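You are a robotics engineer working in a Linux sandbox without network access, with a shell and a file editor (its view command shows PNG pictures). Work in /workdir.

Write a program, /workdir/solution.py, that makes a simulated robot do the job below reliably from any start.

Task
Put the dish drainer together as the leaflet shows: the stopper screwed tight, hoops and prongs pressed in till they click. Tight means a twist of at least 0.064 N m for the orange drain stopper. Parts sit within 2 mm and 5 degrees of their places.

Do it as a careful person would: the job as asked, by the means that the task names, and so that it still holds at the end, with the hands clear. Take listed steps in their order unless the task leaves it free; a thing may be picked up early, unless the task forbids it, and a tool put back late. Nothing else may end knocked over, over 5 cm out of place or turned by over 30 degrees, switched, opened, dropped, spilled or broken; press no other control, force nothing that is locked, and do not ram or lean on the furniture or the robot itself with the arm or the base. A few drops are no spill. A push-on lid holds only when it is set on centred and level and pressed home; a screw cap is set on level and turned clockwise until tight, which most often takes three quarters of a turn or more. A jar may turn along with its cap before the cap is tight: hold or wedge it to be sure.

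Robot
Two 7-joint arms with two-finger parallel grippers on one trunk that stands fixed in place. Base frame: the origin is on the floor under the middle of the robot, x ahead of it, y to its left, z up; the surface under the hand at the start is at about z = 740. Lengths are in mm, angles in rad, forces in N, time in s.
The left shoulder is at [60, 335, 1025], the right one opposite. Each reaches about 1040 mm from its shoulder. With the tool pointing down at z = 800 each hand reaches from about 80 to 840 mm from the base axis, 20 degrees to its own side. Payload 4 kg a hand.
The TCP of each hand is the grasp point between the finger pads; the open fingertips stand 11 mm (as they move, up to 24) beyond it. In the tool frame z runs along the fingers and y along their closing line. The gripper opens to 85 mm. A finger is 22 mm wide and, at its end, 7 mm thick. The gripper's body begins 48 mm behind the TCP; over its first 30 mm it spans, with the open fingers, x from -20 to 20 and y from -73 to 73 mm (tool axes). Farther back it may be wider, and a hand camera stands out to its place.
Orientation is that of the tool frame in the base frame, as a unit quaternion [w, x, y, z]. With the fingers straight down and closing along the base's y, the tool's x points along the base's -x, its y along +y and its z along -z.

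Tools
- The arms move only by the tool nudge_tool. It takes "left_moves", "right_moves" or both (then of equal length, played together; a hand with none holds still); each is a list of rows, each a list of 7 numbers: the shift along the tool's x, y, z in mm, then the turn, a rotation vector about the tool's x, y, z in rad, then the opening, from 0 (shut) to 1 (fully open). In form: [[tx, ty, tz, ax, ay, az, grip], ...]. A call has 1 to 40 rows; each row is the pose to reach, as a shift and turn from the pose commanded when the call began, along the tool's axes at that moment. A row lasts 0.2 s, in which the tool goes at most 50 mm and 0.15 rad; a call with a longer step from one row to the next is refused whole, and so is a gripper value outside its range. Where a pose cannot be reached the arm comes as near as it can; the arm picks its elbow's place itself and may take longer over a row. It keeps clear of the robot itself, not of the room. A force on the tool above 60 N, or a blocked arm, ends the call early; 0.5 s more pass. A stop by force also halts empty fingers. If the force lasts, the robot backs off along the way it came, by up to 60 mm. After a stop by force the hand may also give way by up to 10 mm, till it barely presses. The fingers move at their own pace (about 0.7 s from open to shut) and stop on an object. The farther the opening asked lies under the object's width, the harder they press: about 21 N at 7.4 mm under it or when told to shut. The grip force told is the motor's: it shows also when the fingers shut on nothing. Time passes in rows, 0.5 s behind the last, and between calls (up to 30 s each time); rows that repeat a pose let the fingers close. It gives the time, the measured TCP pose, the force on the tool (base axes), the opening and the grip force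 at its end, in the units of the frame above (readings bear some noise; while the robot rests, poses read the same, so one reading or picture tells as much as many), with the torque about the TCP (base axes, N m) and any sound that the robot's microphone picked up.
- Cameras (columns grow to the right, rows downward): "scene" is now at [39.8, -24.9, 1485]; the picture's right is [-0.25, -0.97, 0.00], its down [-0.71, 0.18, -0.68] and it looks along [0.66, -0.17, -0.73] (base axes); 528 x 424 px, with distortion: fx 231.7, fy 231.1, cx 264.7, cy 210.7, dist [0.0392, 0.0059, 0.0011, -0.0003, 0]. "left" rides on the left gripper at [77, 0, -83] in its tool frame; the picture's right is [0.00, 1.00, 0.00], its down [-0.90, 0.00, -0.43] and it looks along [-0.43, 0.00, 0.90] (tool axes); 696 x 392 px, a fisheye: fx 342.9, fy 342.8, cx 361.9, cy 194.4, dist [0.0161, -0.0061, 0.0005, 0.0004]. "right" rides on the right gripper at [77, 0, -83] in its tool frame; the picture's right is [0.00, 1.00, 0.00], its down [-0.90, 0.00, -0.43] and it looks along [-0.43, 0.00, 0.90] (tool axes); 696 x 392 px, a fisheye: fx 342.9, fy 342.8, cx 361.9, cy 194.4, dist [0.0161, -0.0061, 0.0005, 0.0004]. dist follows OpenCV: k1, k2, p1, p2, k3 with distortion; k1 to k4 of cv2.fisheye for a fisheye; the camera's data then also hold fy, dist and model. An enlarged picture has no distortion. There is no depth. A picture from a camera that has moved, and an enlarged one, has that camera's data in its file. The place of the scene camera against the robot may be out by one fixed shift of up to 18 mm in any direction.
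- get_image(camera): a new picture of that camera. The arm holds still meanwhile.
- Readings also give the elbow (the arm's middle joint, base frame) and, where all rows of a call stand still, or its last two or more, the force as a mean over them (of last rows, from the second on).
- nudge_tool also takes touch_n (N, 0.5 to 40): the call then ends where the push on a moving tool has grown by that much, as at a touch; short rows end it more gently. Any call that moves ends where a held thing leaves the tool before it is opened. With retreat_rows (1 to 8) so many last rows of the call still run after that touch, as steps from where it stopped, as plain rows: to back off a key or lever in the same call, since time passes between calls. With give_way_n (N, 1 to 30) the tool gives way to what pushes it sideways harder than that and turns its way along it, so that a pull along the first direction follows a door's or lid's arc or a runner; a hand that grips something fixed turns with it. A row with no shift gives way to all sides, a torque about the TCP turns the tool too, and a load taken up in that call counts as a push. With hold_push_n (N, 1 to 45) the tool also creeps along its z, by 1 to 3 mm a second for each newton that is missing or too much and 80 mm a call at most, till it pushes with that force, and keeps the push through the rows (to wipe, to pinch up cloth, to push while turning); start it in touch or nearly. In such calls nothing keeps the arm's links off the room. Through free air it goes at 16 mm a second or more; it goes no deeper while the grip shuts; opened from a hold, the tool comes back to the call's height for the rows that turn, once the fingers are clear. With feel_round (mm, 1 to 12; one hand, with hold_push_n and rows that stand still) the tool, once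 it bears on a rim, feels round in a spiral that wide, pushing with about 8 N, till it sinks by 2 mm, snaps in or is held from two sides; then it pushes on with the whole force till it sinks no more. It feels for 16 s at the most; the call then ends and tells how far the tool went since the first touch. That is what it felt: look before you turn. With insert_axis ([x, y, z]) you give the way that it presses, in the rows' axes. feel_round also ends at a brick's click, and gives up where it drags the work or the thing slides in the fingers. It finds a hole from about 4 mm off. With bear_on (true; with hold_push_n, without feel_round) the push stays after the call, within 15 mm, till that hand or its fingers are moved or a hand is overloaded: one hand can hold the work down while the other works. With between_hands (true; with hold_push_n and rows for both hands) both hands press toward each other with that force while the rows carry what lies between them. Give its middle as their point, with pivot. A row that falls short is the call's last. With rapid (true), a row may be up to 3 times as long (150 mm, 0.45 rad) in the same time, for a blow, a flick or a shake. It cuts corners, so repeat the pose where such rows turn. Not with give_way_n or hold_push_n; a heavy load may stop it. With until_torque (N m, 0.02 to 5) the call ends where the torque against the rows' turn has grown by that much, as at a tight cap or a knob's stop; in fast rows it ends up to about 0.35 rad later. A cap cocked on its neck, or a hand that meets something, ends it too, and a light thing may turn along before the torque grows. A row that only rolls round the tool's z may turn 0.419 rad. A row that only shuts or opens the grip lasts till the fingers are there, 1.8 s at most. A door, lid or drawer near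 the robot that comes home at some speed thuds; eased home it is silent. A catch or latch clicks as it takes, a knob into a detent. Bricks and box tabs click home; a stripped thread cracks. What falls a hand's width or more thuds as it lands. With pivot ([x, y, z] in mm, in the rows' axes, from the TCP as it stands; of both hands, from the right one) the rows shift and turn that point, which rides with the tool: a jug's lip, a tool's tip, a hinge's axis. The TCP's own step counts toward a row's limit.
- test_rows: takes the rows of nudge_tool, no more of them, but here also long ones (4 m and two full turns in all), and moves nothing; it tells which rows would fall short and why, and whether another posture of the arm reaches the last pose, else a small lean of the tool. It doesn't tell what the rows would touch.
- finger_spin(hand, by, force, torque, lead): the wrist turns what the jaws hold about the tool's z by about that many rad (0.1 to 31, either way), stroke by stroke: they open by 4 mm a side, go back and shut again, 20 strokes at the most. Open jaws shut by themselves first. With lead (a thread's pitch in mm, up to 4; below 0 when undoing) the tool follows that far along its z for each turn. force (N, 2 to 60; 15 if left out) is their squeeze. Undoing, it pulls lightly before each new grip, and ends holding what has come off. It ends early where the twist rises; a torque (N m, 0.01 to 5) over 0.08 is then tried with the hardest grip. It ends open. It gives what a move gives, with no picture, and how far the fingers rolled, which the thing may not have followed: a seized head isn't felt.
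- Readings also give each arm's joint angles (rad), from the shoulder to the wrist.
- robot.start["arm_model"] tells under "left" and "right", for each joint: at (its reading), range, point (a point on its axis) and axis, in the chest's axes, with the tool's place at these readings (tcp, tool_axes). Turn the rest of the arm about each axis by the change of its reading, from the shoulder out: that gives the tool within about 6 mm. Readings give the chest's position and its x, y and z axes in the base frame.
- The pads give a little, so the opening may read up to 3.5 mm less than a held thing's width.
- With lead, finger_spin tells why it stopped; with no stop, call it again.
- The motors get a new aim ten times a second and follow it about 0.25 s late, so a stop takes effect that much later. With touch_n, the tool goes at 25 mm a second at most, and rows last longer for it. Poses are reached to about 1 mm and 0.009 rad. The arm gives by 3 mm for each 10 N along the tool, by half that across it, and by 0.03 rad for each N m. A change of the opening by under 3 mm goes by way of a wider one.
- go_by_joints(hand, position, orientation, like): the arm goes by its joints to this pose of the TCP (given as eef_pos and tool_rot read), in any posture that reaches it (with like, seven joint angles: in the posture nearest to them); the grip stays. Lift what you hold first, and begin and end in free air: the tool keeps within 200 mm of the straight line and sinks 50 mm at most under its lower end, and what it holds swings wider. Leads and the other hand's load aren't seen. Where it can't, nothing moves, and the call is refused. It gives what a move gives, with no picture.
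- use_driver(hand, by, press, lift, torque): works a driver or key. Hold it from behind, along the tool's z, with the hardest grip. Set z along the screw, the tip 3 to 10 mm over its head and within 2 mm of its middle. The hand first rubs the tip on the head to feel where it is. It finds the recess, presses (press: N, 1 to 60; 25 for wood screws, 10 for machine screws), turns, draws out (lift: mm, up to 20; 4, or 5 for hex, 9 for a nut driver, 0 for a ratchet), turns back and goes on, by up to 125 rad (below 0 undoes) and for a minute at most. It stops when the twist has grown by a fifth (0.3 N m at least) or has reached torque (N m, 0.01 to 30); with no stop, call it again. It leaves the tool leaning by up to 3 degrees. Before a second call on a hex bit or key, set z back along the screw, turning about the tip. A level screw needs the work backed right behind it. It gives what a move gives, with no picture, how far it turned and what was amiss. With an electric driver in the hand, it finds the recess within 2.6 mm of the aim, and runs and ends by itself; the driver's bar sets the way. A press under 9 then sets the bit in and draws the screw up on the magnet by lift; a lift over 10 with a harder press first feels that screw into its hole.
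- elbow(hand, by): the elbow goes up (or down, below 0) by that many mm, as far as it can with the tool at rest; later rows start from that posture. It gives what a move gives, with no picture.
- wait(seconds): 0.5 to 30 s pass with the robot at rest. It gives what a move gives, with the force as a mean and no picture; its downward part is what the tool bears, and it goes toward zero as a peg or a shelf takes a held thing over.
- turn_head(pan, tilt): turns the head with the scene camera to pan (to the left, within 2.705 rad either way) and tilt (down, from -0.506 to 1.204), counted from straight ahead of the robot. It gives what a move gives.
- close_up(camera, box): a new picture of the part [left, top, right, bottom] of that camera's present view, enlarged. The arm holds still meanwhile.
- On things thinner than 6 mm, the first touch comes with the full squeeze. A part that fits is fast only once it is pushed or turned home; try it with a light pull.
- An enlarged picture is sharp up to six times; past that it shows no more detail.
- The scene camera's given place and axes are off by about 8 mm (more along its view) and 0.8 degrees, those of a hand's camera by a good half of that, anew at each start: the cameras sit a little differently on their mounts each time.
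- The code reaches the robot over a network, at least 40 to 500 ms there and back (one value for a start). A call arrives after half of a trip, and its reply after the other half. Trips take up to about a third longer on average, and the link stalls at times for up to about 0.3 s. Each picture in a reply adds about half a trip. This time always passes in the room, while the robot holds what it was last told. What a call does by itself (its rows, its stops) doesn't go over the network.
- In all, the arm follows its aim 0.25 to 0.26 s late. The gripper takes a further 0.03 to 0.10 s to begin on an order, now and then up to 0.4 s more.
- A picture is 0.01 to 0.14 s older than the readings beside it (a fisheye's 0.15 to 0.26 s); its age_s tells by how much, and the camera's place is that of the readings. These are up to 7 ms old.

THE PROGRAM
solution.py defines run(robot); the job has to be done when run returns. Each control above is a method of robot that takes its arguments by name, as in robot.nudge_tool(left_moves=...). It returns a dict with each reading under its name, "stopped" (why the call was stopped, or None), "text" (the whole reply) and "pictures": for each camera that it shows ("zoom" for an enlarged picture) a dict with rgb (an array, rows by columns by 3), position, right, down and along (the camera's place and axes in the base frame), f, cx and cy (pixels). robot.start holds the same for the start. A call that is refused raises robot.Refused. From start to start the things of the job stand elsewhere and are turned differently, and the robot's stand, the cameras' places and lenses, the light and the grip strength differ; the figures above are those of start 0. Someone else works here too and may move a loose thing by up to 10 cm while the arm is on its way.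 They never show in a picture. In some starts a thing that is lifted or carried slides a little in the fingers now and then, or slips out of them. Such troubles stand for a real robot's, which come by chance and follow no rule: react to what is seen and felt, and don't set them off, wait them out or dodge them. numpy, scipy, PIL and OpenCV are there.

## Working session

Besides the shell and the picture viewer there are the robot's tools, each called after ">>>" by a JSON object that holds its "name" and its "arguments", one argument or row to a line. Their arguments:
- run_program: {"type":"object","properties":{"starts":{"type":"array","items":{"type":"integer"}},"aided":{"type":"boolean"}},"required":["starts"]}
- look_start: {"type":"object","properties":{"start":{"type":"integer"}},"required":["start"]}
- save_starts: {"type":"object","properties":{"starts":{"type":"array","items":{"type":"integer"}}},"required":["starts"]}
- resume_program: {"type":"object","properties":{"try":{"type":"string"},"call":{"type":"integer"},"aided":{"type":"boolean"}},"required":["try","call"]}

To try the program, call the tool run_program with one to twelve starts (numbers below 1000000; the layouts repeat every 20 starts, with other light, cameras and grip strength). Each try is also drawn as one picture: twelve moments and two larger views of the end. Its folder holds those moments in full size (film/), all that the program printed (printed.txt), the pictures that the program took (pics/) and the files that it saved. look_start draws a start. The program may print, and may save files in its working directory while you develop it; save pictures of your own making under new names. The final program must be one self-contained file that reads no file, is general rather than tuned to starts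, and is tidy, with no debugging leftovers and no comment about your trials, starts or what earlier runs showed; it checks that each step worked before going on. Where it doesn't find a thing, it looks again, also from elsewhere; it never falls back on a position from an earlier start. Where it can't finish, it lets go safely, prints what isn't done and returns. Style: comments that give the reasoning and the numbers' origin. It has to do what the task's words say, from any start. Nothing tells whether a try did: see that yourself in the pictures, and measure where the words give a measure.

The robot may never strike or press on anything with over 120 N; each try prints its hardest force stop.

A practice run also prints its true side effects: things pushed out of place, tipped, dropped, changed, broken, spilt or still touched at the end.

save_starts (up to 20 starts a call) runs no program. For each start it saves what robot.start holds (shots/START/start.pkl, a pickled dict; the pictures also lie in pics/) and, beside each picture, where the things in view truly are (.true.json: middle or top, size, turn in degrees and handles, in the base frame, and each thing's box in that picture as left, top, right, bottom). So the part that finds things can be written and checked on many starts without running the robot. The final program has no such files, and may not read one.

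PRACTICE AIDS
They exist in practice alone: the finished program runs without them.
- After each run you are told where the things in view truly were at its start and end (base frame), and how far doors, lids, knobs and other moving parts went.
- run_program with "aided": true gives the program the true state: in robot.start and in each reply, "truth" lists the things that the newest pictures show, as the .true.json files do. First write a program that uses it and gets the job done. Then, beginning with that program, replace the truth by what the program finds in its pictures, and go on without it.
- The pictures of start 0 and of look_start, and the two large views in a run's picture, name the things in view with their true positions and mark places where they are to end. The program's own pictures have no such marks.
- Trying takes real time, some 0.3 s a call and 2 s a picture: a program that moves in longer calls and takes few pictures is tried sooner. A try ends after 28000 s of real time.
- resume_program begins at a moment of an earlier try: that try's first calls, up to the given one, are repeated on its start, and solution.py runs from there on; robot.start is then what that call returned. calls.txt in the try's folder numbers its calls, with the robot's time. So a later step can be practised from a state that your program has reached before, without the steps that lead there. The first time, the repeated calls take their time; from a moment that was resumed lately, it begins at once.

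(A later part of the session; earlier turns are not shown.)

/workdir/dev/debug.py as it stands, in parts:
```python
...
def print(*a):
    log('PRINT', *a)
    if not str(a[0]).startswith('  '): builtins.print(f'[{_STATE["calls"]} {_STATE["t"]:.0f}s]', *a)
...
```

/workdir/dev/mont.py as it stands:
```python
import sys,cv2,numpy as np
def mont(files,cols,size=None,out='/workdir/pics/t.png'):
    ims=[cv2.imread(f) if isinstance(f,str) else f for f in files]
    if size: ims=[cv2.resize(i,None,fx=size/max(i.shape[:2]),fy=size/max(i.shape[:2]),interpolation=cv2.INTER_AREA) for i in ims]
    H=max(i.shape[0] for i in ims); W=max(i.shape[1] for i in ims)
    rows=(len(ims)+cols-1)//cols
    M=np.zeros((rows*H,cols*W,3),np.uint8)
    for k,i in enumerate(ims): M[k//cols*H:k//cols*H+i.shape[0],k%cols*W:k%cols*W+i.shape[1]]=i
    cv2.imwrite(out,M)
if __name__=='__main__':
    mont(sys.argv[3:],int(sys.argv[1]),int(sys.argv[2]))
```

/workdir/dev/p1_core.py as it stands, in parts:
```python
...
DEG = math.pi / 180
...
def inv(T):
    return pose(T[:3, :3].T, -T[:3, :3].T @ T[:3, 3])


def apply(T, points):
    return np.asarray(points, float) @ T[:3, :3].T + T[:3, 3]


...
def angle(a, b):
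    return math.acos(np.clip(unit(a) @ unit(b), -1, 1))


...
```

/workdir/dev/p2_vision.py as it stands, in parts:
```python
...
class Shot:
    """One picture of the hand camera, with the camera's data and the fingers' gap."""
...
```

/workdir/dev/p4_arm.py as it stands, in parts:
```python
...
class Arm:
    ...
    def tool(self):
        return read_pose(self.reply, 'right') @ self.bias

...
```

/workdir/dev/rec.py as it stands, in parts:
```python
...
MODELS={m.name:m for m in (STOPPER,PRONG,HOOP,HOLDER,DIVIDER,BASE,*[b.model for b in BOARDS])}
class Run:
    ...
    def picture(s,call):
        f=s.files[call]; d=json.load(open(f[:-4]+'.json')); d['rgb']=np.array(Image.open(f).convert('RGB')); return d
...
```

```bash
cd /workdir/dev; cat > held.py <<'E'
# held.py RUNGLOB : in-hand deviations
from rec import *
for d in sorted(glob.glob(f'/workdir/runs/{sys.argv[1]}*')):
    if not os.path.exists(d+'/rec.pkl'): continue
    R=Run(os.path.basename(d)); last=None; lastg=None
    for r in R.rec:
        if 'held' in r and r['true']:
            m=MODELS[r['held']]; s=Shot(R.picture(r['shots'][0][0]),0); e=apply(inv(s.tool),r['true']['centre'])
            g=e-apply(r['gripped'],m.centre); q=e-apply(r['est'],m.centre)
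            tg=angle((s.tool@r['gripped'])[:3,2],Z)/DEG; te=angle((s.tool@r['est'])[:3,2],Z)/DEG
            big=np.linalg.norm(g)>3.2 or abs(tg-r['true']['tilt'])>3 or np.linalg.norm(q)>3.2
            if big and (lastg is not r['gripped'] or np.linalg.norm(g-last)>2):
                print(d[-7:],r['shots'][0][0],m.name,'t-g',g.round(1),'t-e',q.round(1),'tilt t/g/e',r['true']['tilt'],round(tg,1),round(te,1)); last=g; lastg=r['gripped']
E
python3 held.py 015_; grep -n "" ../runs/015_start41/log.txt | sed -n '/\[ 374 /,/\[ 383 /p' | cut -c1-230 | sed -e 's/ q \[.*\]//'
```

```text
start41 230 prong t-g [1.  0.  3.1] t-e [ 0.3 -0.1  2.3] tilt t/g/e 0 0.2 0.2
start41 1256 hoop t-g [ 1.3 -0.9  3.2] t-e [ 1.  -0.8  1.4] tilt t/g/e 90 90.2 90.3
start43 94 stopper t-g [-1.6 -0.1 -2.9] t-e [ 0.4 -0.2 -1.8] tilt t/g/e 1 0.1 0.1
start43 97 stopper t-g [-2.5  0.3 -5.7] t-e [-2.2  0.3 -5.4] tilt t/g/e 1 0.1 0.1
start45 96 stopper t-g [-4.  -1.   1.9] t-e [-4.  -1.   1.9] tilt t/g/e 2 0.2 0.3
start48 327 hoop t-g [-0.9 -1.4 -5.1] t-e [-0.1 -1.4 -4.7] tilt t/g/e 0 0.2 0.1
start48 403 hoop t-g [ 0.4 -0.3 -4.3] t-e [ 1.9 -0.6 -3.9] tilt t/g/e 1 0.4 1.3
start58 166 stopper t-g [-0.   0.5 -1.7] t-e [ 0.3  0.5 -1.5] tilt t/g/e 94 89.9 89.9
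431:[ 374  587.0]   fit hoop pics [374] q 0.91 moved 2.6 [549.9, 152.1, 792.0] tilt 0.0 yaw -176.8  | err [-0.1, -0.9, 1.0] true tilt 0 yaw -86.0
432:[ 375  589.6]      nudge 3 {'touch_n': 8} [548.7, 152.6, 852.4] tilt 14.7 yaw -176.8 F [-0.4, 0.5, 0.2] gap 23.4  
433:[ 376  590.5]      nudge 2 {'touch_n': 8} [547.1, 152.9, 852.0] tilt 15.2 yaw -176.9 F [-0.3, 0.5, 0.5] gap 23.4  
434:[ 377  592.3]      nudge 6 {'touch_n': 5} [547.4, 152.9, 839.8] tilt 14.7 yaw -176.8 F [0.6, 0.3, -0.6] gap 23.4  
435:[ 378  593.6]      nudge 2  [547.5, 153.0, 840.0] tilt 14.7 yaw -176.8 F [-0.2, 0.0, 0.3] gap 7.7  
436:[ 378  593.6] == deliver hoop
437:[ 379  596.2]      nudge 10  [549.0, 153.2, 959.2] tilt 14.7 yaw -176.9 F [-0.3, 0.8, 0.1] gap 7.7  
438:[ 379  596.2] == insert hoop
439:[ 380  598.5]      nudge 14  [582.0, -100.5, 960.8] tilt 14.8 yaw -177.8 F [2.5, -3.8, -0.3] gap 0.0
440:[ 380  598.5] PRINT Looking again: the hoop has left the fingers.
441:[ 380  598.5] == look_again
442:[ 381  599.5]      nudge 2  [580.7, -96.2, 959.6] tilt 14.5 yaw -177.5 F [0.1, -0.4, -0.1] gap 0.0  
443:[ 381  599.5] == survey
444:[ 381  599.5] == find_base
445:[ 382  601.6]      nudge 8  [622.6, -251.1, 1126.3] tilt 0.3 yaw 167.1 F [0.5, -1.2, 0.3] gap 85.3  
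446:[ 383  602.4]      nudge 1  [622.7, -250.8, 1126.0] tilt 0.2 yaw 167.1 F [-0.2, -0.1, 0.2] gap 85.3  
```

View /workdir/runs/015_start41/film.png

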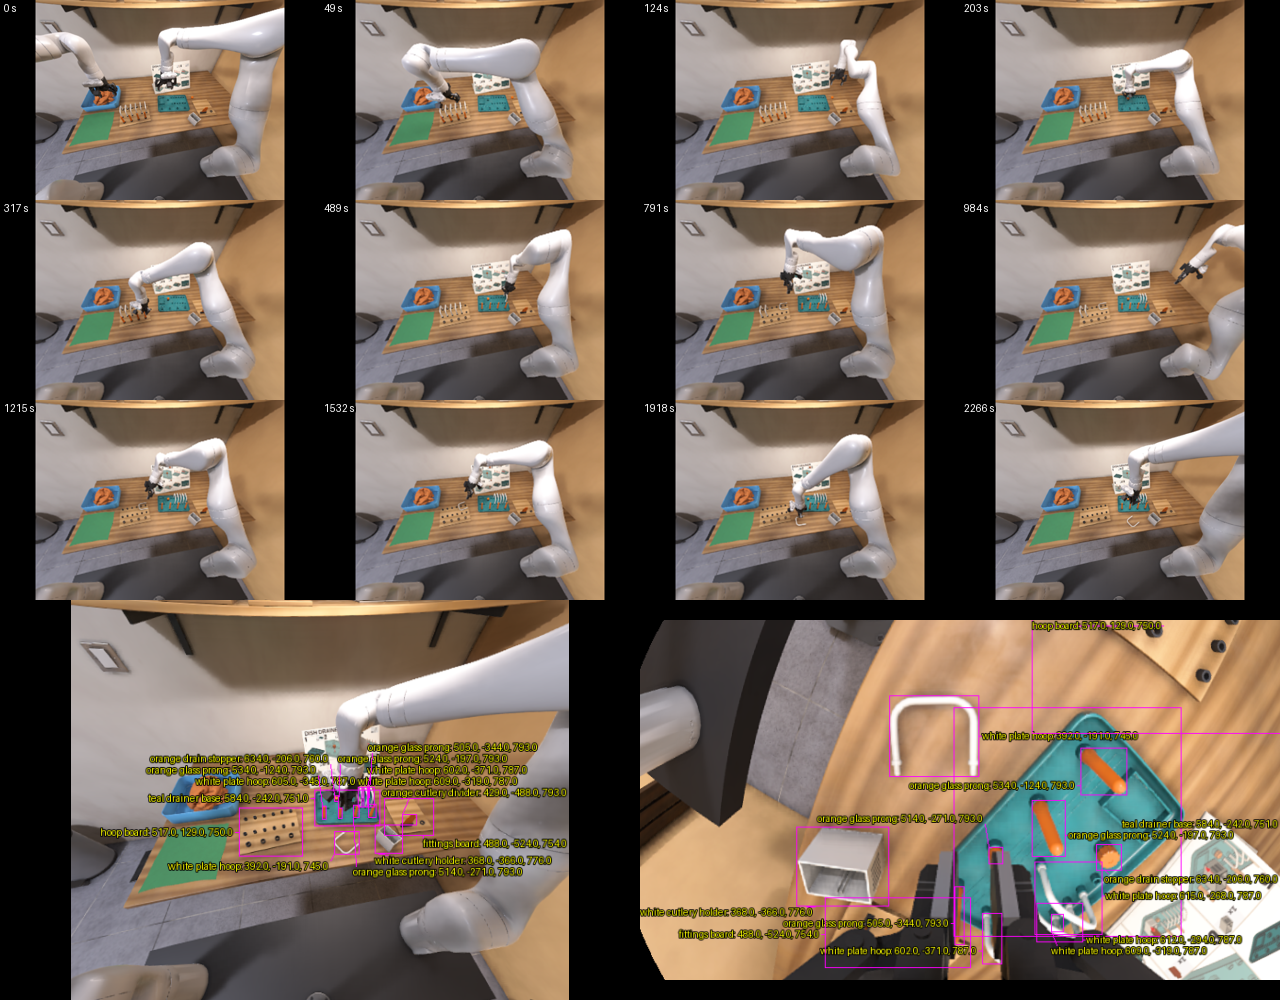

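```bash
cd /workdir; ls dev runs; wc -l dev/p*.py dev/debug.py; cat dev/build.sh
```

```text
dev:
ba.pkl
ba.py
base0.py
build.sh
cal.pkl
cal3.pkl
collect.py
debug.py
held.py
lib.py
mode_survey.py
mont.py
off.py
old_collect_solution.py
p1_core.py
p2_vision.py
p3_find.py
p4_arm.py
p5_plan.py
p6_job.py
poses.pkl
rec.py
samples.pkl
t1.py
t10.py
t11.py
t12.py
t2.py
t20.py
t21.py
t22.py
t23.py
t24.py
t25.py
t26.py
t27.py
t3.py
t4.py
t5.py
t6.py
t7.py
t8.py
t9.py
v1.py
v2.py

runs:
002_start3
003_start3
004_start3
005_start3
006_start3
007_start3
008_start3
009_start0
009_start11
009_start12
009_start5
010_start101
010_start103
010_start104
010_start108
010_start110
010_start117
010_start118
010_start119
011_start1
011_start3
012_start1
012_start3
013_start20
013_start21
013_start22
013_start23
013_start24
013_start25
013_start26
013_start27
013_start28
013_start29
014_start30
014_start31
014_start32
014_start33
014_start34
014_start35
014_start36
014_start37
014_start38
014_start39
015_start40
015_start41
015_start42
015_start43
015_start44
015_start45
015_start48
015_start52
015_start58
015_start59
  253 dev/p1_core.py
  367 dev/p2_vision.py
  234 dev/p3_find.py
  205 dev/p4_arm.py
  204 dev/p5_plan.py
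  524 dev/p6_job.py
   95 dev/debug.py
 1882 total
#!/bin/bash
# build.sh        -> the final program;  build.sh FILE.. -> with dev files appended
cd /workdir/dev; cat p[0-9]_*.py "$@" > ../solution.py; python3 -c "import ast;ast.parse(open('../solution.py').read())" && wc -l ../solution.py
```

```bash
cd /workdir/dev; cat p1_core.py p2_vision.py
```

```text
"""Put the dish drainer together in the leaflet's order: stopper, four prongs, six hoops,
cutlery holder, divider.

The right hand does all the work; the left one is parked.  Every thing is a small solid model
that is fitted to the edges in the hand camera's pictures.  The camera is first calibrated on
the drainer base.  Each part is then looked at just before it is gripped, and again, together
with its socket, just before it goes in, so a thing that was moved or that slid in the fingers
is noticed.  Lengths are in mm, angles in rad, forces in N; a pose is a 4 x 4 matrix.
"""
import itertools
import math
from collections import namedtuple

import cv2
import numpy as np
from scipy.ndimage import label
from scipy.spatial import ConvexHull
from scipy.spatial.transform import Rotation

# ---------------------------------------------------------------------------- poses

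X, Y, Z = np.eye(3)
DEG = math.pi / 180


def unit(v):
    v = np.asarray(v, float)
    return v / np.maximum(np.linalg.norm(v, axis=-1, keepdims=True), 1e-9)


def pose(rotation=np.eye(3), position=(0, 0, 0)):
    T = np.eye(4)
    T[:3, :3], T[:3, 3] = rotation, position
    return T


def shift(*v):
    return pose(position=np.ravel(v))


def turn(vector):
    return pose(cv2.Rodrigues(np.asarray(vector, float))[0])


def inv(T):
    return pose(T[:3, :3].T, -T[:3, :3].T @ T[:3, 3])


def apply(T, points):
    return np.asarray(points, float) @ T[:3, :3].T + T[:3, 3]


def rotvec(T):
    return Rotation.from_matrix(T[:3, :3]).as_rotvec()


def angle(a, b):
    return math.acos(np.clip(unit(a) @ unit(b), -1, 1))


def yaw_of(T):
    return math.atan2(T[1, 0], T[0, 0])


def nudged(T, step, centre=(0, 0, 0)):
    """T shifted by step[:3] and turned by step[3:6] about its own point `centre` (outer axes)."""
    c = apply(T, centre)
    return shift(c + step[:3]) @ turn(step[3:6]) @ shift(-c) @ T


def swing(a, b):
    """The least turn that takes direction a to direction b."""
    axis = np.cross(a, b)
    if np.linalg.norm(axis) < 1e-9:
        axis = np.cross(a, Y if abs(unit(a)[1]) < 0.9 else X)
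    return turn(unit(axis) * angle(a, b))


# ---------------------------------------------------------------------------- solid models
# Overall sizes and the details were measured on enlarged pictures of the parts.  A model is a
# union of convex pieces, each given by its corners; z = 0 is the foot of the upright part.

def block(x, y, z):
    return np.array(list(itertools.product(x, y, z)), float)


def circle(radius, z=0.0, n=20):
    a = np.arange(n) * 2 * math.pi / n
    return np.stack([radius * np.cos(a), radius * np.sin(a), np.full(n, float(z))], 1)


def lathe(*profile, at=(0, 0, 0)):
    """A round piece through the (height, radius) pairs."""
    return np.vstack([circle(r, z) for z, r in profile]) + at


def plate(half_thickness, *outline):
    """A flat piece in the x-z plane through the (height, half width) pairs."""
    return np.vstack([block((-w, w), (-half_thickness, half_thickness), (z,)) for z, w in outline])


def hoop_pieces():
    """8 mm wire in the x-z plane: legs 80 apart with collars and pegs, bends of radius 22."""
    pieces = []
    for side in (-1, 1):
        foot = (40 * side, 0, 0)
        pieces += [lathe((0, 2.7), (0.8, 3.5), (11, 3.5), at=foot),
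                   lathe((11, 5.5), (14.6, 5.6), (16, 4.6), at=foot),
                   lathe((16, 4.08), (58, 4.08), at=foot)]
        bend = [apply(shift(18 * side, 0, 58) @ turn(-Y * side * a) @ shift(22 * side, 0, 0),
                      circle(4.08)) for a in np.linspace(0, math.pi / 2, 5)]
        pieces += [np.vstack(pair) for pair in zip(bend, bend[1:])]
    bar = apply(shift(0, 0, 80) @ turn(Y * math.pi / 2), lathe((-18, 4.08), (18, 4.08)))
    return pieces + [bar]


def skin(pieces, spacing, out=0.0):
    """Points about `spacing` apart on the union of the pieces, or `out` mm outside it."""
    hulls = [ConvexHull(p) for p in pieces]
    points = []
    for hull in hulls:
        for corners, plane in zip(hull.points[hull.simplices], hull.equations):
            n = int(np.linalg.norm(corners - corners[[1, 2, 0]], axis=1).max() / spacing) + 1
            w = np.array([(i, j, n - i - j) for i in range(n + 1) for j in range(n + 1 - i)]) / n
            points.append(w @ corners + out * plane[:3])
    points = np.vstack(points)
    points = points[np.unique(np.floor(points / spacing), axis=0, return_index=True)[1]]
    for hull in hulls:
        height = (points @ hull.equations[:, :3].T + hull.equations[:, 3]).max(1)
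        points = points[height > 0.7 * out - 0.3]
    return points


class Model:
    """A rigid thing: its name, the colour class that shows it and its convex pieces."""

    def __init__(self, name, colour, pieces, spacing=3.0, round_=False):
        self.name, self.colour, self.pieces, self.round = name, colour, pieces, round_
        self.corners = np.vstack(pieces)
        self.centre = (self.corners.min(0) + self.corners.max(0)) / 2
        self.radius = np.linalg.norm(self.corners - self.centre, axis=1).max()
        self.skin = skin(pieces, spacing)
        # The turns about z that leave a part as it is.
        self.turns = [turn(Z * a) for a in np.arange(0, 360, 15 if round_ else 180) * DEG]

    def lowest(self, T):
        return apply(T, self.corners)[:, 2].min()

    def alike(self, T, near):
        """Of the poses that are the same as T, the one that is turned least from `near`."""
        M = inv(T) @ near
        a = math.atan2(M[1, 0] - M[0, 1], M[0, 0] + M[1, 1])
        return T @ turn(Z * (a if self.round else round(a / math.pi) * math.pi))

    def apart(self, A, B):
        """How far any point moves from pose A to pose B."""
        return np.linalg.norm(apply(self.alike(A, B) - B, self.corners), axis=1).max()


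Thing = namedtuple('Thing', 'model pose')

STOPPER = Model('stopper', 'orange', [
    lathe((0, 5), (1, 5.9), (10, 5.9)), lathe((10, 11.8), (12, 11.8)),
    lathe((12, 12.55), (27.4, 12.55), (28, 12))], 2.0, True)
PRONG = Model('prong', 'orange', [
    lathe((0, 5), (1, 6), (13, 6)), lathe((13, 8.55), (17, 8.6), (22, 7.2)),
    lathe((22, 7.2), (89, 6.1), (93.5, 4.8), (96, 2.6))], 3.0, True)
HOOP = Model('hoop', 'white', hoop_pieces())
HOLDER = Model('holder', 'white', [block((-24, 24), (-40, 40), (0, 72))], 4.0)
DIVIDER = Model('divider', 'orange', [
    plate(1.2, (0, 18.8), (4, 20.8), (66, 20.8), (70, 14)), plate(1.2, (70, 14), (88, 12))])

# The base, with x along its length and z = 0 on the table; the leaflet's "from above" has the
# hoops on the left, the prongs at the top (+y) and the holder's seat on the right (+x).
FLOOR = 5.0
HOOP_SOCKETS = [(-125.0 + 26 * i, y) for i in range(6) for y in (5.0, -75.0)]
PRONG_SOCKETS = [(x, 65.0) for x in (-111.0, -37.0, 37.0, 111.0)]
DRAIN = (43.0, -45.0)
SEAT = (108.0, -35.0)
HOOP_TOP, PRONG_TOP, DRAIN_TOP, SEAT_TOP = 16.6, 18.6, 17.6, 18.0
# Each socket: its place, the height of its top, its outer radius and its bore's radius.
SOCKETS = ([(p, HOOP_TOP, 6.65, 3.72) for p in HOOP_SOCKETS]
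           + [(p, PRONG_TOP, 9.67, 6.2) for p in PRONG_SOCKETS] + [(DRAIN, DRAIN_TOP, 11.85, 6.45)])
SEAT_INNER, SEAT_OUTER = (24.55, 40.6), (27.65, 43.65)


def walls(centre, inner, outer, top):
    """Four walls round a rectangle."""
    (a, b), (c, d) = inner, outer
    sides = [block((s * a, s * c), (-d, d), (0, top)) for s in (-1, 1)]
    sides += [block((-c, c), (s * b, s * d), (0, top)) for s in (-1, 1)]
    return [side + (*centre, 0) for side in sides]


BASE = Model('base', 'teal', [block((-150, 150), (-100, 100), (0, FLOOR))]
             + walls((0, 0), (146, 96), (150, 100), 22) + walls(SEAT, SEAT_INNER, SEAT_OUTER, SEAT_TOP)
             + [lathe((FLOOR, r), (top, r), at=(*p, 0)) for p, top, r, _ in SOCKETS], 4.0)

# What else stands on the table.  The boards are 9 thick and carry the parts in black stands.
BOARD = 9.0
HOOP_STANDS = [(-105.0 + 42 * i, 36.0) for i in range(6)]
LEG_STANDS = [(x, y + leg) for x, y in HOOP_STANDS for leg in (-40, 40)]
PRONG_STANDS = [(-90.0 + 60 * i, -60.0) for i in range(4)]
# black, bare: points that are on a stand, and beside one.  places: where parts stand on it.
Board = namedtuple('Board', 'model black bare places')
BOARDS = [
    Board(Model('hoop board', None, [block((-130, 130), (-95, 95), (0, BOARD))]
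                + [lathe((BOARD, 7), (21, 7), at=(*p, 0)) for p in LEG_STANDS]
                + [lathe((BOARD, 10), (21, 10), at=(*p, 0)) for p in PRONG_STANDS], 5.0),
          LEG_STANDS + PRONG_STANDS,
          [(x + 21, y) for x, y in LEG_STANDS] + [(x + 30, y - dy) for x, y in PRONG_STANDS for dy in (0, 22)],
          [Thing(HOOP, shift(*p, BOARD) @ turn(Z * math.pi / 2)) for p in HOOP_STANDS]
          + [Thing(PRONG, shift(*p, BOARD)) for p in PRONG_STANDS]),
    Board(Model('fittings board', None, [block((-80, 80), (-95, 95), (0, BOARD)),
                                         block((-61, -9), (-66, -54), (BOARD, 29)),
                                         lathe((BOARD, 11), (18, 11), at=(35, -60, 0))], 5.0),
          [(-55, -60), (-15, -60), (35, -68), (35, -52), (35, -60), (-35, -60)],
          [(8, -60), (-75, -60), (60, -60), (-35, -80), (-35, -40), (35, -85), (35, -35), (-105, -60)],
          [Thing(DIVIDER, shift(-35, -60, BOARD))])]


# ---------------------------------------------------------------------------- the gripper

FULL_OPENING = 85.0


def fingertip(gap):
    """How far the fingertips stand beyond the TCP: 11 when open, 24 when shut."""
    return 24.0 - 13.0 * (min(max(gap, 0.0), FULL_OPENING) / FULL_OPENING) ** 2.5


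def finger_boxes(gap):
    """The pads, their backs and the knuckles, as (x, y, z) ranges in the tool frame."""
    g, tip = gap / 2, fingertip(gap)
    one = [((-11, 11), (g, g + 7), (tip - 38, tip)),
           ((-8, 8), (g + 7, g + 14), (tip - 45, tip - 6.5)),
           ((-19, 19), (g, g + 34), (tip - 60, tip - 39))]
    return [box for x, y, z in one for box in ((x, y, z), (x, (-y[1], -y[0]), z))]


def hand_boxes(gap):
    """The whole hand as boxes, measured on side views of it."""
    w = 58 + 0.22 * gap
    return np.array(finger_boxes(gap) + [
        ((-20, 20), (-w, w), (-100, -48)),           # palm and linkage
        ((-39, 39), (-39, 39), (-150, -97)),         # motor housing
        ((-48, 48), (-55, 55), (-360, -150)),        # wrist
        ((38, 100), (-14, 14), (-126, -84)),         # camera on its stalk
        ((-56, -30), (-25, 25), (-123, -84)),        # box opposite the camera
        ((30, 81), (-48, 48), (-172, -135))], float)  # the wrist's sensor head


HAND_CORNERS = np.vstack([block(*box) for gap in (0, FULL_OPENING) for box in hand_boxes(gap)])


# ---------------------------------------------------------------------------- pictures

# The hand camera in the tool frame, from the task's data: 25.5 degrees toward the fingers.
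MOUNT = shift(77, 0, -83) @ turn(-Y * math.atan2(0.43, 0.90)) @ turn(Z * math.pi / 2)
WOOD = np.array([1.0, 0.76, 0.53])      # the table's colour, to which each picture is balanced


class Shot:
    """One picture of the hand camera, with the camera's data and the fingers' gap."""

    def __init__(self, picture, gap, lens=np.eye(4), tint=1.0):
        self.rgb = np.asarray(picture['rgb'], np.float32)
        self.height, self.width = self.rgb.shape[:2]
        axes = np.stack([picture['right'], picture['down'], picture['along']], 1)
        self.given = pose(Rotation.from_matrix(axes).as_matrix(), picture['position'])
        self.tool, self.gap = self.given @ inv(MOUNT), gap
        self.f = np.array([picture['f'], picture.get('fy', picture['f'])], float)
        self.fisheye = picture['dist'] if picture.get('model') == 'fisheye' else None
        # A fisheye picture's centre is counted from the first pixel's corner, not its middle.
        self.middle = np.array([picture['cx'], picture['cy']]) - 0.5 * (self.fisheye is not None)
        self.corrected(lens, tint)

    def corrected(self, lens, tint):
        """lens: the camera's true pose in its given frame.  tint: gains for red, green and blue."""
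        self.frame, self.tint, self.maps = self.given @ lens, tint, {}
        return self

    def pixels(self, c):
        """Pixels of points given in the camera's frame."""
        q = c[..., :2] / np.maximum(c[..., 2:], 1e-3)
        if self.fisheye is not None:
            r = np.linalg.norm(q, axis=-1, keepdims=True) + 1e-9
            t = np.arctan(r)
            q = q / r * t * np.polyval([*self.fisheye[::-1], 1], t * t)
        return q * self.f + self.middle

    def project(self, points):
        return self.pixels(apply(inv(self.frame), points))

    def within(self, uv, margin=0.0):
        lit = np.linalg.norm(uv - self.middle, axis=-1) < 1.12 * self.f[0] - margin    # the lens shows 65 degrees
        return lit & ((uv >= margin) & (uv <= np.array([self.width, self.height]) - 1 - margin)).all(-1)

    def pick(self, image, uv):
        """The nearest pixels of an image that has this picture's size."""
        u = np.clip(uv[..., 0] + 0.5, 0, self.width - 1).astype(int)
        v = np.clip(uv[..., 1] + 0.5, 0, self.height - 1).astype(int)
        return image[v, u]

    def paint(self, depth, pieces):
        """Draw convex pieces (base frame) into a depth picture."""
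        to_camera = inv(self.frame)
        for c in sorted((apply(to_camera, p) for p in pieces), key=lambda c: -c[:, 2].mean()):
            if c[:, 2].min() > 10:
                outline = cv2.convexHull(np.clip(self.pixels(c), -9999, 9999).round().astype(np.int32))
                cv2.fillConvexPoly(depth, outline, float(c[:, 2].mean()))
        return depth

    def cover(self, things=()):
        """Depth picture of what may hide other things: the fingers and the given (model, pose)s."""
        if 'fingers' not in self.maps:
            depth = np.full((self.height, self.width), 1e6, np.float32)
            self.paint(depth, [apply(self.tool, block(*box)) for box in hand_boxes(self.gap)[:7]])
            self.maps['fingers'] = cv2.erode(depth, np.ones((9, 9), np.uint8))
        pieces = [apply(T, p) for model, T in things for p in model.pieces]
        if not pieces:
            return self.maps['fingers']
        others = self.paint(np.full_like(self.maps['fingers'], 1e6), pieces)
        return np.minimum(self.maps['fingers'], cv2.erode(others, np.ones((5, 5), np.uint8)))

    def smooth(self):
        if 'smooth' not in self.maps:
            self.maps['smooth'] = cv2.GaussianBlur(self.rgb, (0, 0), 0.8)
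        return self.maps['smooth']

    def colour(self, name):
        """How much each pixel looks like the colour class, from 0 to 1."""
        if name not in self.maps:
            self.maps[name] = colour_class(self.smooth() * self.tint, name).astype(np.float32)
        return self.maps[name]

    def plan_view(self, image, corner, size, z, step, things=()):
        """An image of this picture's size seen from above on the level z; also where it is valid."""
        xs, ys = (corner[k] + step * np.arange(int(size[k] / step)) for k in (0, 1))
        c = apply(inv(self.frame), np.stack(np.broadcast_arrays(xs[:, None], ys[None], z), -1))
        uv = self.pixels(c)
        valid = (c[..., 2] > 30) & self.within(uv) & (self.pick(self.cover(things), uv) > 1e5)
        return self.pick(image, uv), valid


def ramp(x, low, high):
    return np.clip((x - low) / (high - low), 0, 1)


def colour_class(rgb, name):
    """Green and blue over red tell the things apart at any brightness.  They are about 0.5 and
    0.2 on the orange parts, 0.94 and 0.87 on the white ones, and both over 1.1 on the base."""
    r, g, b = np.moveaxis(rgb + 4.0, -1, 0)
    if name == 'teal':      # blue over green: the cloth has less, the tub more
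        return ramp(g / r, 1.05, 1.2) * ramp(b / g, 0.68, 0.78) * ramp(b / g, 1.25, 1.15)
    if name == 'orange':
        return ramp(g / r, 0.69, 0.61) * ramp(r - b, 12, 28)
    if name == 'wood':
        return ramp(g / r, 0.6, 0.66) * ramp(b / r, 0.78, 0.7) * ramp(g, 40, 60)
    if name == 'black':
        return ramp(np.maximum(r, g), 100, 70) * ramp(g / r, 1.25, 1.1)
    return ramp(b / r, 0.62, 0.74) * ramp(g / r, 1.12, 1.05) * ramp(g, 40, 70)


def tint_of(shots, table):
    """The gains that give the middle of the table its usual colour in this light."""
    views = [s.plan_view(s.smooth(), (300, -600), (400, 800), table, 5.0) for s in shots]
    rgb = np.vstack([image[valid] for image, valid in views])
    rgb = rgb[colour_class(rgb, 'wood') > 0.1] + 4.0
    return WOOD / np.median(rgb / rgb[:, :1], 0) if len(rgb) > 100 else 1.0


# ---------------------------------------------------------------------------- edge fitting
# An edge list holds points in the model's frame, the edge's normal in the picture, and a cue:
# OUTLINE (the model's colour ends along the normal) or RISE (it gets brighter along the normal).

OUTLINE, RISE = 0, 1


def outline_edges(model, shot, M):
    """Points on the model's silhouette; M is its pose in the camera's frame."""
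    hulls, found = [], []
    for piece in model.pieces:
        c = apply(M, piece)
        if c[:, 2].min() < 10:
            continue
        q = c[:, :2] / c[:, 2:]
        order = cv2.convexHull(q.astype(np.float32), returnPoints=False)[:, 0]
        a, b = q[order], q[np.roll(order, -1)]
        normal = unit((b - a) @ [[0, -1], [1, 0]])
        normal *= np.sign(((a - a.mean(0)) * normal).sum())
        hulls.append((normal, (normal * a).sum(1)))
        # Spread the points evenly round the outline, about 7 pixels apart.
        ends = np.r_[0, np.cumsum(np.linalg.norm(b - a, axis=1))]
        s = np.linspace(0, ends[-1], int(np.clip(ends[-1] * shot.f[0] / 7, 6, 240)), endpoint=False)
        s += ends[-1] / len(s) / 2
        k = np.clip(np.searchsorted(ends, s) - 1, 0, len(a) - 1)
        t = ((s - ends[k]) / np.maximum(np.diff(ends)[k], 1e-12))[:, None]
        p0, p1 = piece[order][k], piece[np.roll(order, -1)][k]
        found.append((p0 + t * (p1 - p0), p1 - p0, normal[k]))
    if not found:
        return np.zeros((0, 3)), np.zeros((0, 2)), np.zeros(0, int)
    points, tangents, outward = (np.vstack(part) for part in zip(*found))
    c = apply(M, points)
    beyond = c[:, :2] / c[:, 2:] + outward * 1.5 / shot.f[0]
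    free = np.all([(beyond @ n.T - d).max(1) > 0 for n, d in hulls], 0)
    normals = picture_normals(shot, M, points, tangents)
    normals *= np.sign((normals * outward).sum(1))[:, None]
    return points[free], normals[free], np.full(free.sum(), OUTLINE)


def picture_normals(shot, M, points, tangents):
    along = shot.pixels(apply(M, points + 0.1 * unit(tangents))) - shot.pixels(apply(M, points))
    return unit(along @ [[0, -1], [1, 0]])


def rising_edges(shot, M, points, tangents, brighter):
    """Edges across which the picture gets brighter in the given direction of the model."""
    normals = picture_normals(shot, M, points, tangents)
    away = shot.pixels(apply(M, points + 0.1 * brighter)) - shot.pixels(apply(M, points))
    return points, normals * np.sign((normals * away).sum(1))[:, None], np.full(len(points), RISE)


def rectangle(centre, half, z, spacing):
    """Points along a level rectangle, with the outward direction at each."""
    rows = []
    for k, side in itertools.product((0, 1), (-1, 1)):
        for t in np.arange(-half[1 - k] + 3, half[1 - k] - 2.9, spacing):
            p, n = np.zeros(3), np.zeros(3)
            p[k], p[1 - k], n[k] = side * half[k], t, side
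            rows.append(np.r_[p + (*centre, z), n])
    return np.array(rows)


def base_walls():
    """Rows of (point, the way its wall faces, upper or lower) for the base's sharp edges.

    Bores and the seat have a lead-in of 1.5 to 2 mm; the outer edges are rounded by 1 mm."""
    rows = []
    for place, top, outer, bore in SOCKETS:
        out = circle(1.0, n=28)
        rows += [np.c_[out * bore + (*place, top - 1.5), -out, np.ones(28)],
                 np.c_[out * (outer - 0.3) + (*place, top - 1), out, np.ones(28)],
                 np.c_[out * outer + (*place, FLOOR), out, -np.ones(28)]]
    for half, facing, z, up in ((SEAT_INNER, -1, SEAT_TOP - 1.9, 1), (SEAT_INNER, -1, FLOOR, -1),
                                (SEAT_OUTER, 1, SEAT_TOP - 0.8, 1), (SEAT_OUTER, 1, FLOOR, -1)):
        r = rectangle(SEAT, half, z, 3.0)
        rows.append(np.c_[r[:, :3], facing * r[:, 3:], np.full(len(r), up)])
    return np.vstack(rows)


BASE_WALLS = base_walls()
# Rows of (point, the way to the middle of the rim) for both edges of the holder's rim.
HOLDER_RIM = np.vstack([rectangle((0, 0), (21.5, 37.5), 71.8, 4.0),
                        rectangle((0, 0), (24.0, 40.0), 71.8, 4.0) * (1, 1, 1, -1, -1, -1)])
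BASE_OUTLINE = Model('base', 'teal', [np.vstack([
    lathe((1, 11), (9, 16), (21.7, 17.7), at=(x, y, 0)) for x in (-132, 132) for y in (-82, 82)])], 30.0)


def edges_of(model, shot, M):
    """Lit from above, walls are darker than the level surfaces that they meet."""
    eye = inv(M)[:3, 3]
    if model is BASE:
        rows = BASE_WALLS[(unit(eye - BASE_WALLS[:, :3]) * BASE_WALLS[:, 3:6]).sum(1) > 0.1]
        return rising_edges(shot, M, rows[:, :3], np.cross(Z, rows[:, 3:6]), rows[:, 6:] * Z)
    edges = outline_edges(model, shot, M)
    if model is HOLDER and unit(eye - 72 * Z)[2] > 0.3:     # its walls take on the table's colour
        rim = rising_edges(shot, M, HOLDER_RIM[:, :3], np.cross(Z, HOLDER_RIM[:, 3:]), HOLDER_RIM[:, 3:])
        edges = tuple(np.concatenate(pair) for pair in zip(edges, rim))
    return edges


def seek_edges(model, shot, M, reach, cover):
    """Search up to `reach` mm across each of the model's edges for that edge in the picture.

    Returns the points, their normals and cues, the pixels found, mm per pixel, and which were found."""
    points, normals, cue = edges_of(model, shot, M)
    c = apply(M, points)
    uv = shot.pixels(c)
    keep = (c[:, 2] > 20) & shot.within(uv, 4) & (shot.pick(cover, uv) > c[:, 2] + 3)
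    if model.colour != 'teal':      # a foot in a black stand shows no edge
        keep &= shot.pick(shot.colour('black'), uv - 2 * normals) < 0.5
    points, normals, cue, uv = points[keep], normals[keep], cue[keep], uv[keep]
    scale = c[keep, 2] / shot.f[0]
    if not len(points):
        return points, normals, cue, uv, scale, np.zeros(0, bool)
    half = int(np.clip(reach / np.median(scale), 2, 60))
    steps = np.arange(-half - 4, half + 5)
    line = uv[:, None] + steps[None, :, None] * normals[:, None]
    along = (normals @ [[0, -1], [1, 0]])[:, None]

    def sample(image):
        return sum(cv2.remap(image, (line + k * along).astype(np.float32), None, cv2.INTER_LINEAR,
                             borderMode=cv2.BORDER_REPLICATE) for k in (-1.5, 0, 1.5)) / 3

    rgb = sample(shot.smooth())
    change = (rgb[:, 2:] - rgb[:, :-2])[:, 2:-2]
    level = rgb.mean(2)[:, 3:-3] + 40
    strength = np.where((cue == RISE)[:, None], change.sum(2) / math.sqrt(3),
                        np.linalg.norm(change, axis=2)) / level
    mine = sample(shot.colour(model.colour))
    least = 0.25 if model.colour == 'white' else 0.03      # white in the shade looks like wood
    trust = np.where((cue == RISE)[:, None], 1.0, np.clip(mine[:, :-6] - 0.8 * mine[:, 6:], least, 1))
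    inner = strength[:, 1:-1]
    peak = (inner >= strength[:, :-2]) & (inner >= strength[:, 2:])
    nearness = np.exp(-0.7 * (steps[4:-4] / half) ** 2)
    score = np.sqrt(np.maximum(inner, 0)) * peak * trust[:, 1:-1] * nearness
    best, rows = score.argmax(1), np.arange(len(points))
    left, mid, right = (strength[rows, best + k] for k in range(3))
    offset = best - half + np.clip(0.5 * (left - right) / np.minimum(left - 2 * mid + right, -1e-6), -1, 1)
    found = (mid > 0.04) & (score[rows, best] > 0.03)
    return points, normals, cue, uv + offset[:, None] * normals, scale, found


def fit_edges(model, shots, places, sigma, reaches, covers):
    """Least squares on the edges, searching ever closer.

    places(x) gives the model's pose in each camera for the parameters x, which start at 0 and
    are expected within sigma.  Returns x, and for each edge point in view: whether it agrees,
    its normal in the picture and its shot's number."""
    # One more parameter lets the outline grow by 0.3 mm or so; else blur would pass for nearness.
    sigma = np.r_[sigma, 0.3]
    x = np.zeros(len(sigma))
    for reach in reaches:
        seen = [seek_edges(model, shot, M, reach, cover) for shot, M, cover in zip(shots, places(x), covers)]
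        _, normals, cue, target, scale, found = (np.concatenate(column) for column in zip(*seen))

        def misses(x):
            uv = np.vstack([shot.pixels(apply(M, s[0])) for shot, M, s in zip(shots, places(x), seen)])
            return ((uv - target) * normals).sum(1) * scale + x[-1] * (cue == OUTLINE)

        r = misses(x)
        slope = np.stack([(misses(x + d) - r) / 1e-3 for d in np.diag(sigma * 1e-3)], 1)
        step = np.zeros(len(x))
        for width in (0.6, 0.4, 0.25, 0.2, 0.2):
            spread = np.maximum(width * reach, 0.6 * scale)
            # Neighbouring points share their errors: eight of them count as one measurement.
            w = found / (1 + ((r + slope @ step) / spread) ** 2) ** 2 / spread ** 2 / 8
            step = -np.linalg.solve((slope.T * w) @ slope + np.eye(len(x)), (slope.T * w) @ r + x / sigma)
        x = x + step * sigma
        x[-1] = np.clip(x[-1], -0.5, 0.5)
    agree = found & (np.abs(misses(x)) < np.maximum(0.45, 1.1 * scale))
    return x, agree, normals, np.repeat(np.arange(len(shots)), [len(s[0]) for s in seen])


def share_of(agree):
    """The share of the edge points that agree; a handful of them proves nothing."""
    return agree.sum() / max(len(agree), 25)


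def refine(model, T, shots, sigma, reaches, others=(), axes=np.eye(4), centre=None):
    """Fit a pose near T.  sigma: three shifts and three turns, along the axes of `axes`.

    Returns the pose and the share of the edges in view that agree with it."""
    centre = model.centre if centre is None else centre

    def placed(x):
        return axes @ nudged(inv(axes) @ T, x, centre)

    views = [inv(s.frame) for s in shots]

    def places(x):
        P = placed(x)
        return [V @ P for V in views]

    x, agree, _, _ = fit_edges(model, shots, places, sigma, reaches, [s.cover(others) for s in shots])
    return placed(x), share_of(agree)


# ---------------------------------------------------------------------------- finding the base

def base_candidates(shots, table):
    """Places of teal patches that could be the base, the likeliest first."""
    corner, step = np.array([100.0, -900.0]), 4.0
    views = [s.plan_view(s.colour('teal'), corner, (900, 1500), table + 15, step) for s in shots]
    teal = sum(v * valid for v, valid in views) / np.maximum(sum(valid for _, valid in views), 1)
    mask = cv2.morphologyEx((teal > 0.55).astype(np.uint8), cv2.MORPH_CLOSE, np.ones((3, 3)))
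    ranked = []
    for patch in cv2.findContours(mask, cv2.RETR_EXTERNAL, cv2.CHAIN_APPROX_SIMPLE)[0]:
        box = corner + step * cv2.boxPoints(cv2.minAreaRect(patch))[:, ::-1]
        short, long = sorted((box[1] - box[0], box[2] - box[1]), key=np.linalg.norm)
        miss = abs(np.linalg.norm(long) - 305) + abs(np.linalg.norm(short) - 205)
        if miss < 260:
            ranked.append((miss, shift(*box.mean(0), table) @ turn(Z * math.atan2(long[1], long[0]))))
    return [T for _, T in sorted(ranked, key=lambda c: c[0])]


FLAT = 1e-4     # the sigma of a turn or shift that is ruled out


def fit_base(T, shot, carried, fitted):
    """From a rough pose: the outline first, then the sockets, which tell its two ends apart."""
    T, _ = refine(BASE_OUTLINE, T, [shot], (20, 20, 3, FLAT, FLAT, 0.2), (20, 10, 5, 3), carried)
    return max((refine(BASE, B, [shot], (5, 5, 3, FLAT, FLAT, 0.03), (5, 3, 2, 1, 1),
                       carried + [Thing(model, B @ place) for model, place in fitted])
                for B in (T, T @ turn(Z * math.pi))), key=lambda fit: fit[1])


def calibrate(T, shots):
    """The camera's true place on its mount, and the base's pose, from views all round it.

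    The task gives the mount's error as some 5 mm and half a degree.  Also returns, for each
    view, the share of the base's edges that agree."""
    covers = [s.cover() for s in shots]

    def fit(model, lens, T, spread, reaches):
        def both(x):
            return nudged(lens, x), nudged(T, np.r_[x[6:9], 0, 0, x[9]])

        def places(x):
            L, B = both(x)
            return [inv(s.given @ L) @ B for s in shots]

        sigma = (4, 4, 6, 0.01, 0.01, 0.01, spread, spread, 2, spread / 150)
        x, agree, _, view = fit_edges(model, shots, places, sigma, reaches, covers)
        return (*both(x), np.array([share_of(agree[view == k]) for k in range(len(shots))]))

    lens, T, _ = fit(BASE_OUTLINE, np.eye(4), T, 20, (25, 15, 8, 4, 2))
    return max((fit(BASE, lens, T @ turn(Z * a), 4, (3, 2, 1.2, 0.8, 0.8)) for a in (0, math.pi)),
               key=lambda result: result[2].mean())
```

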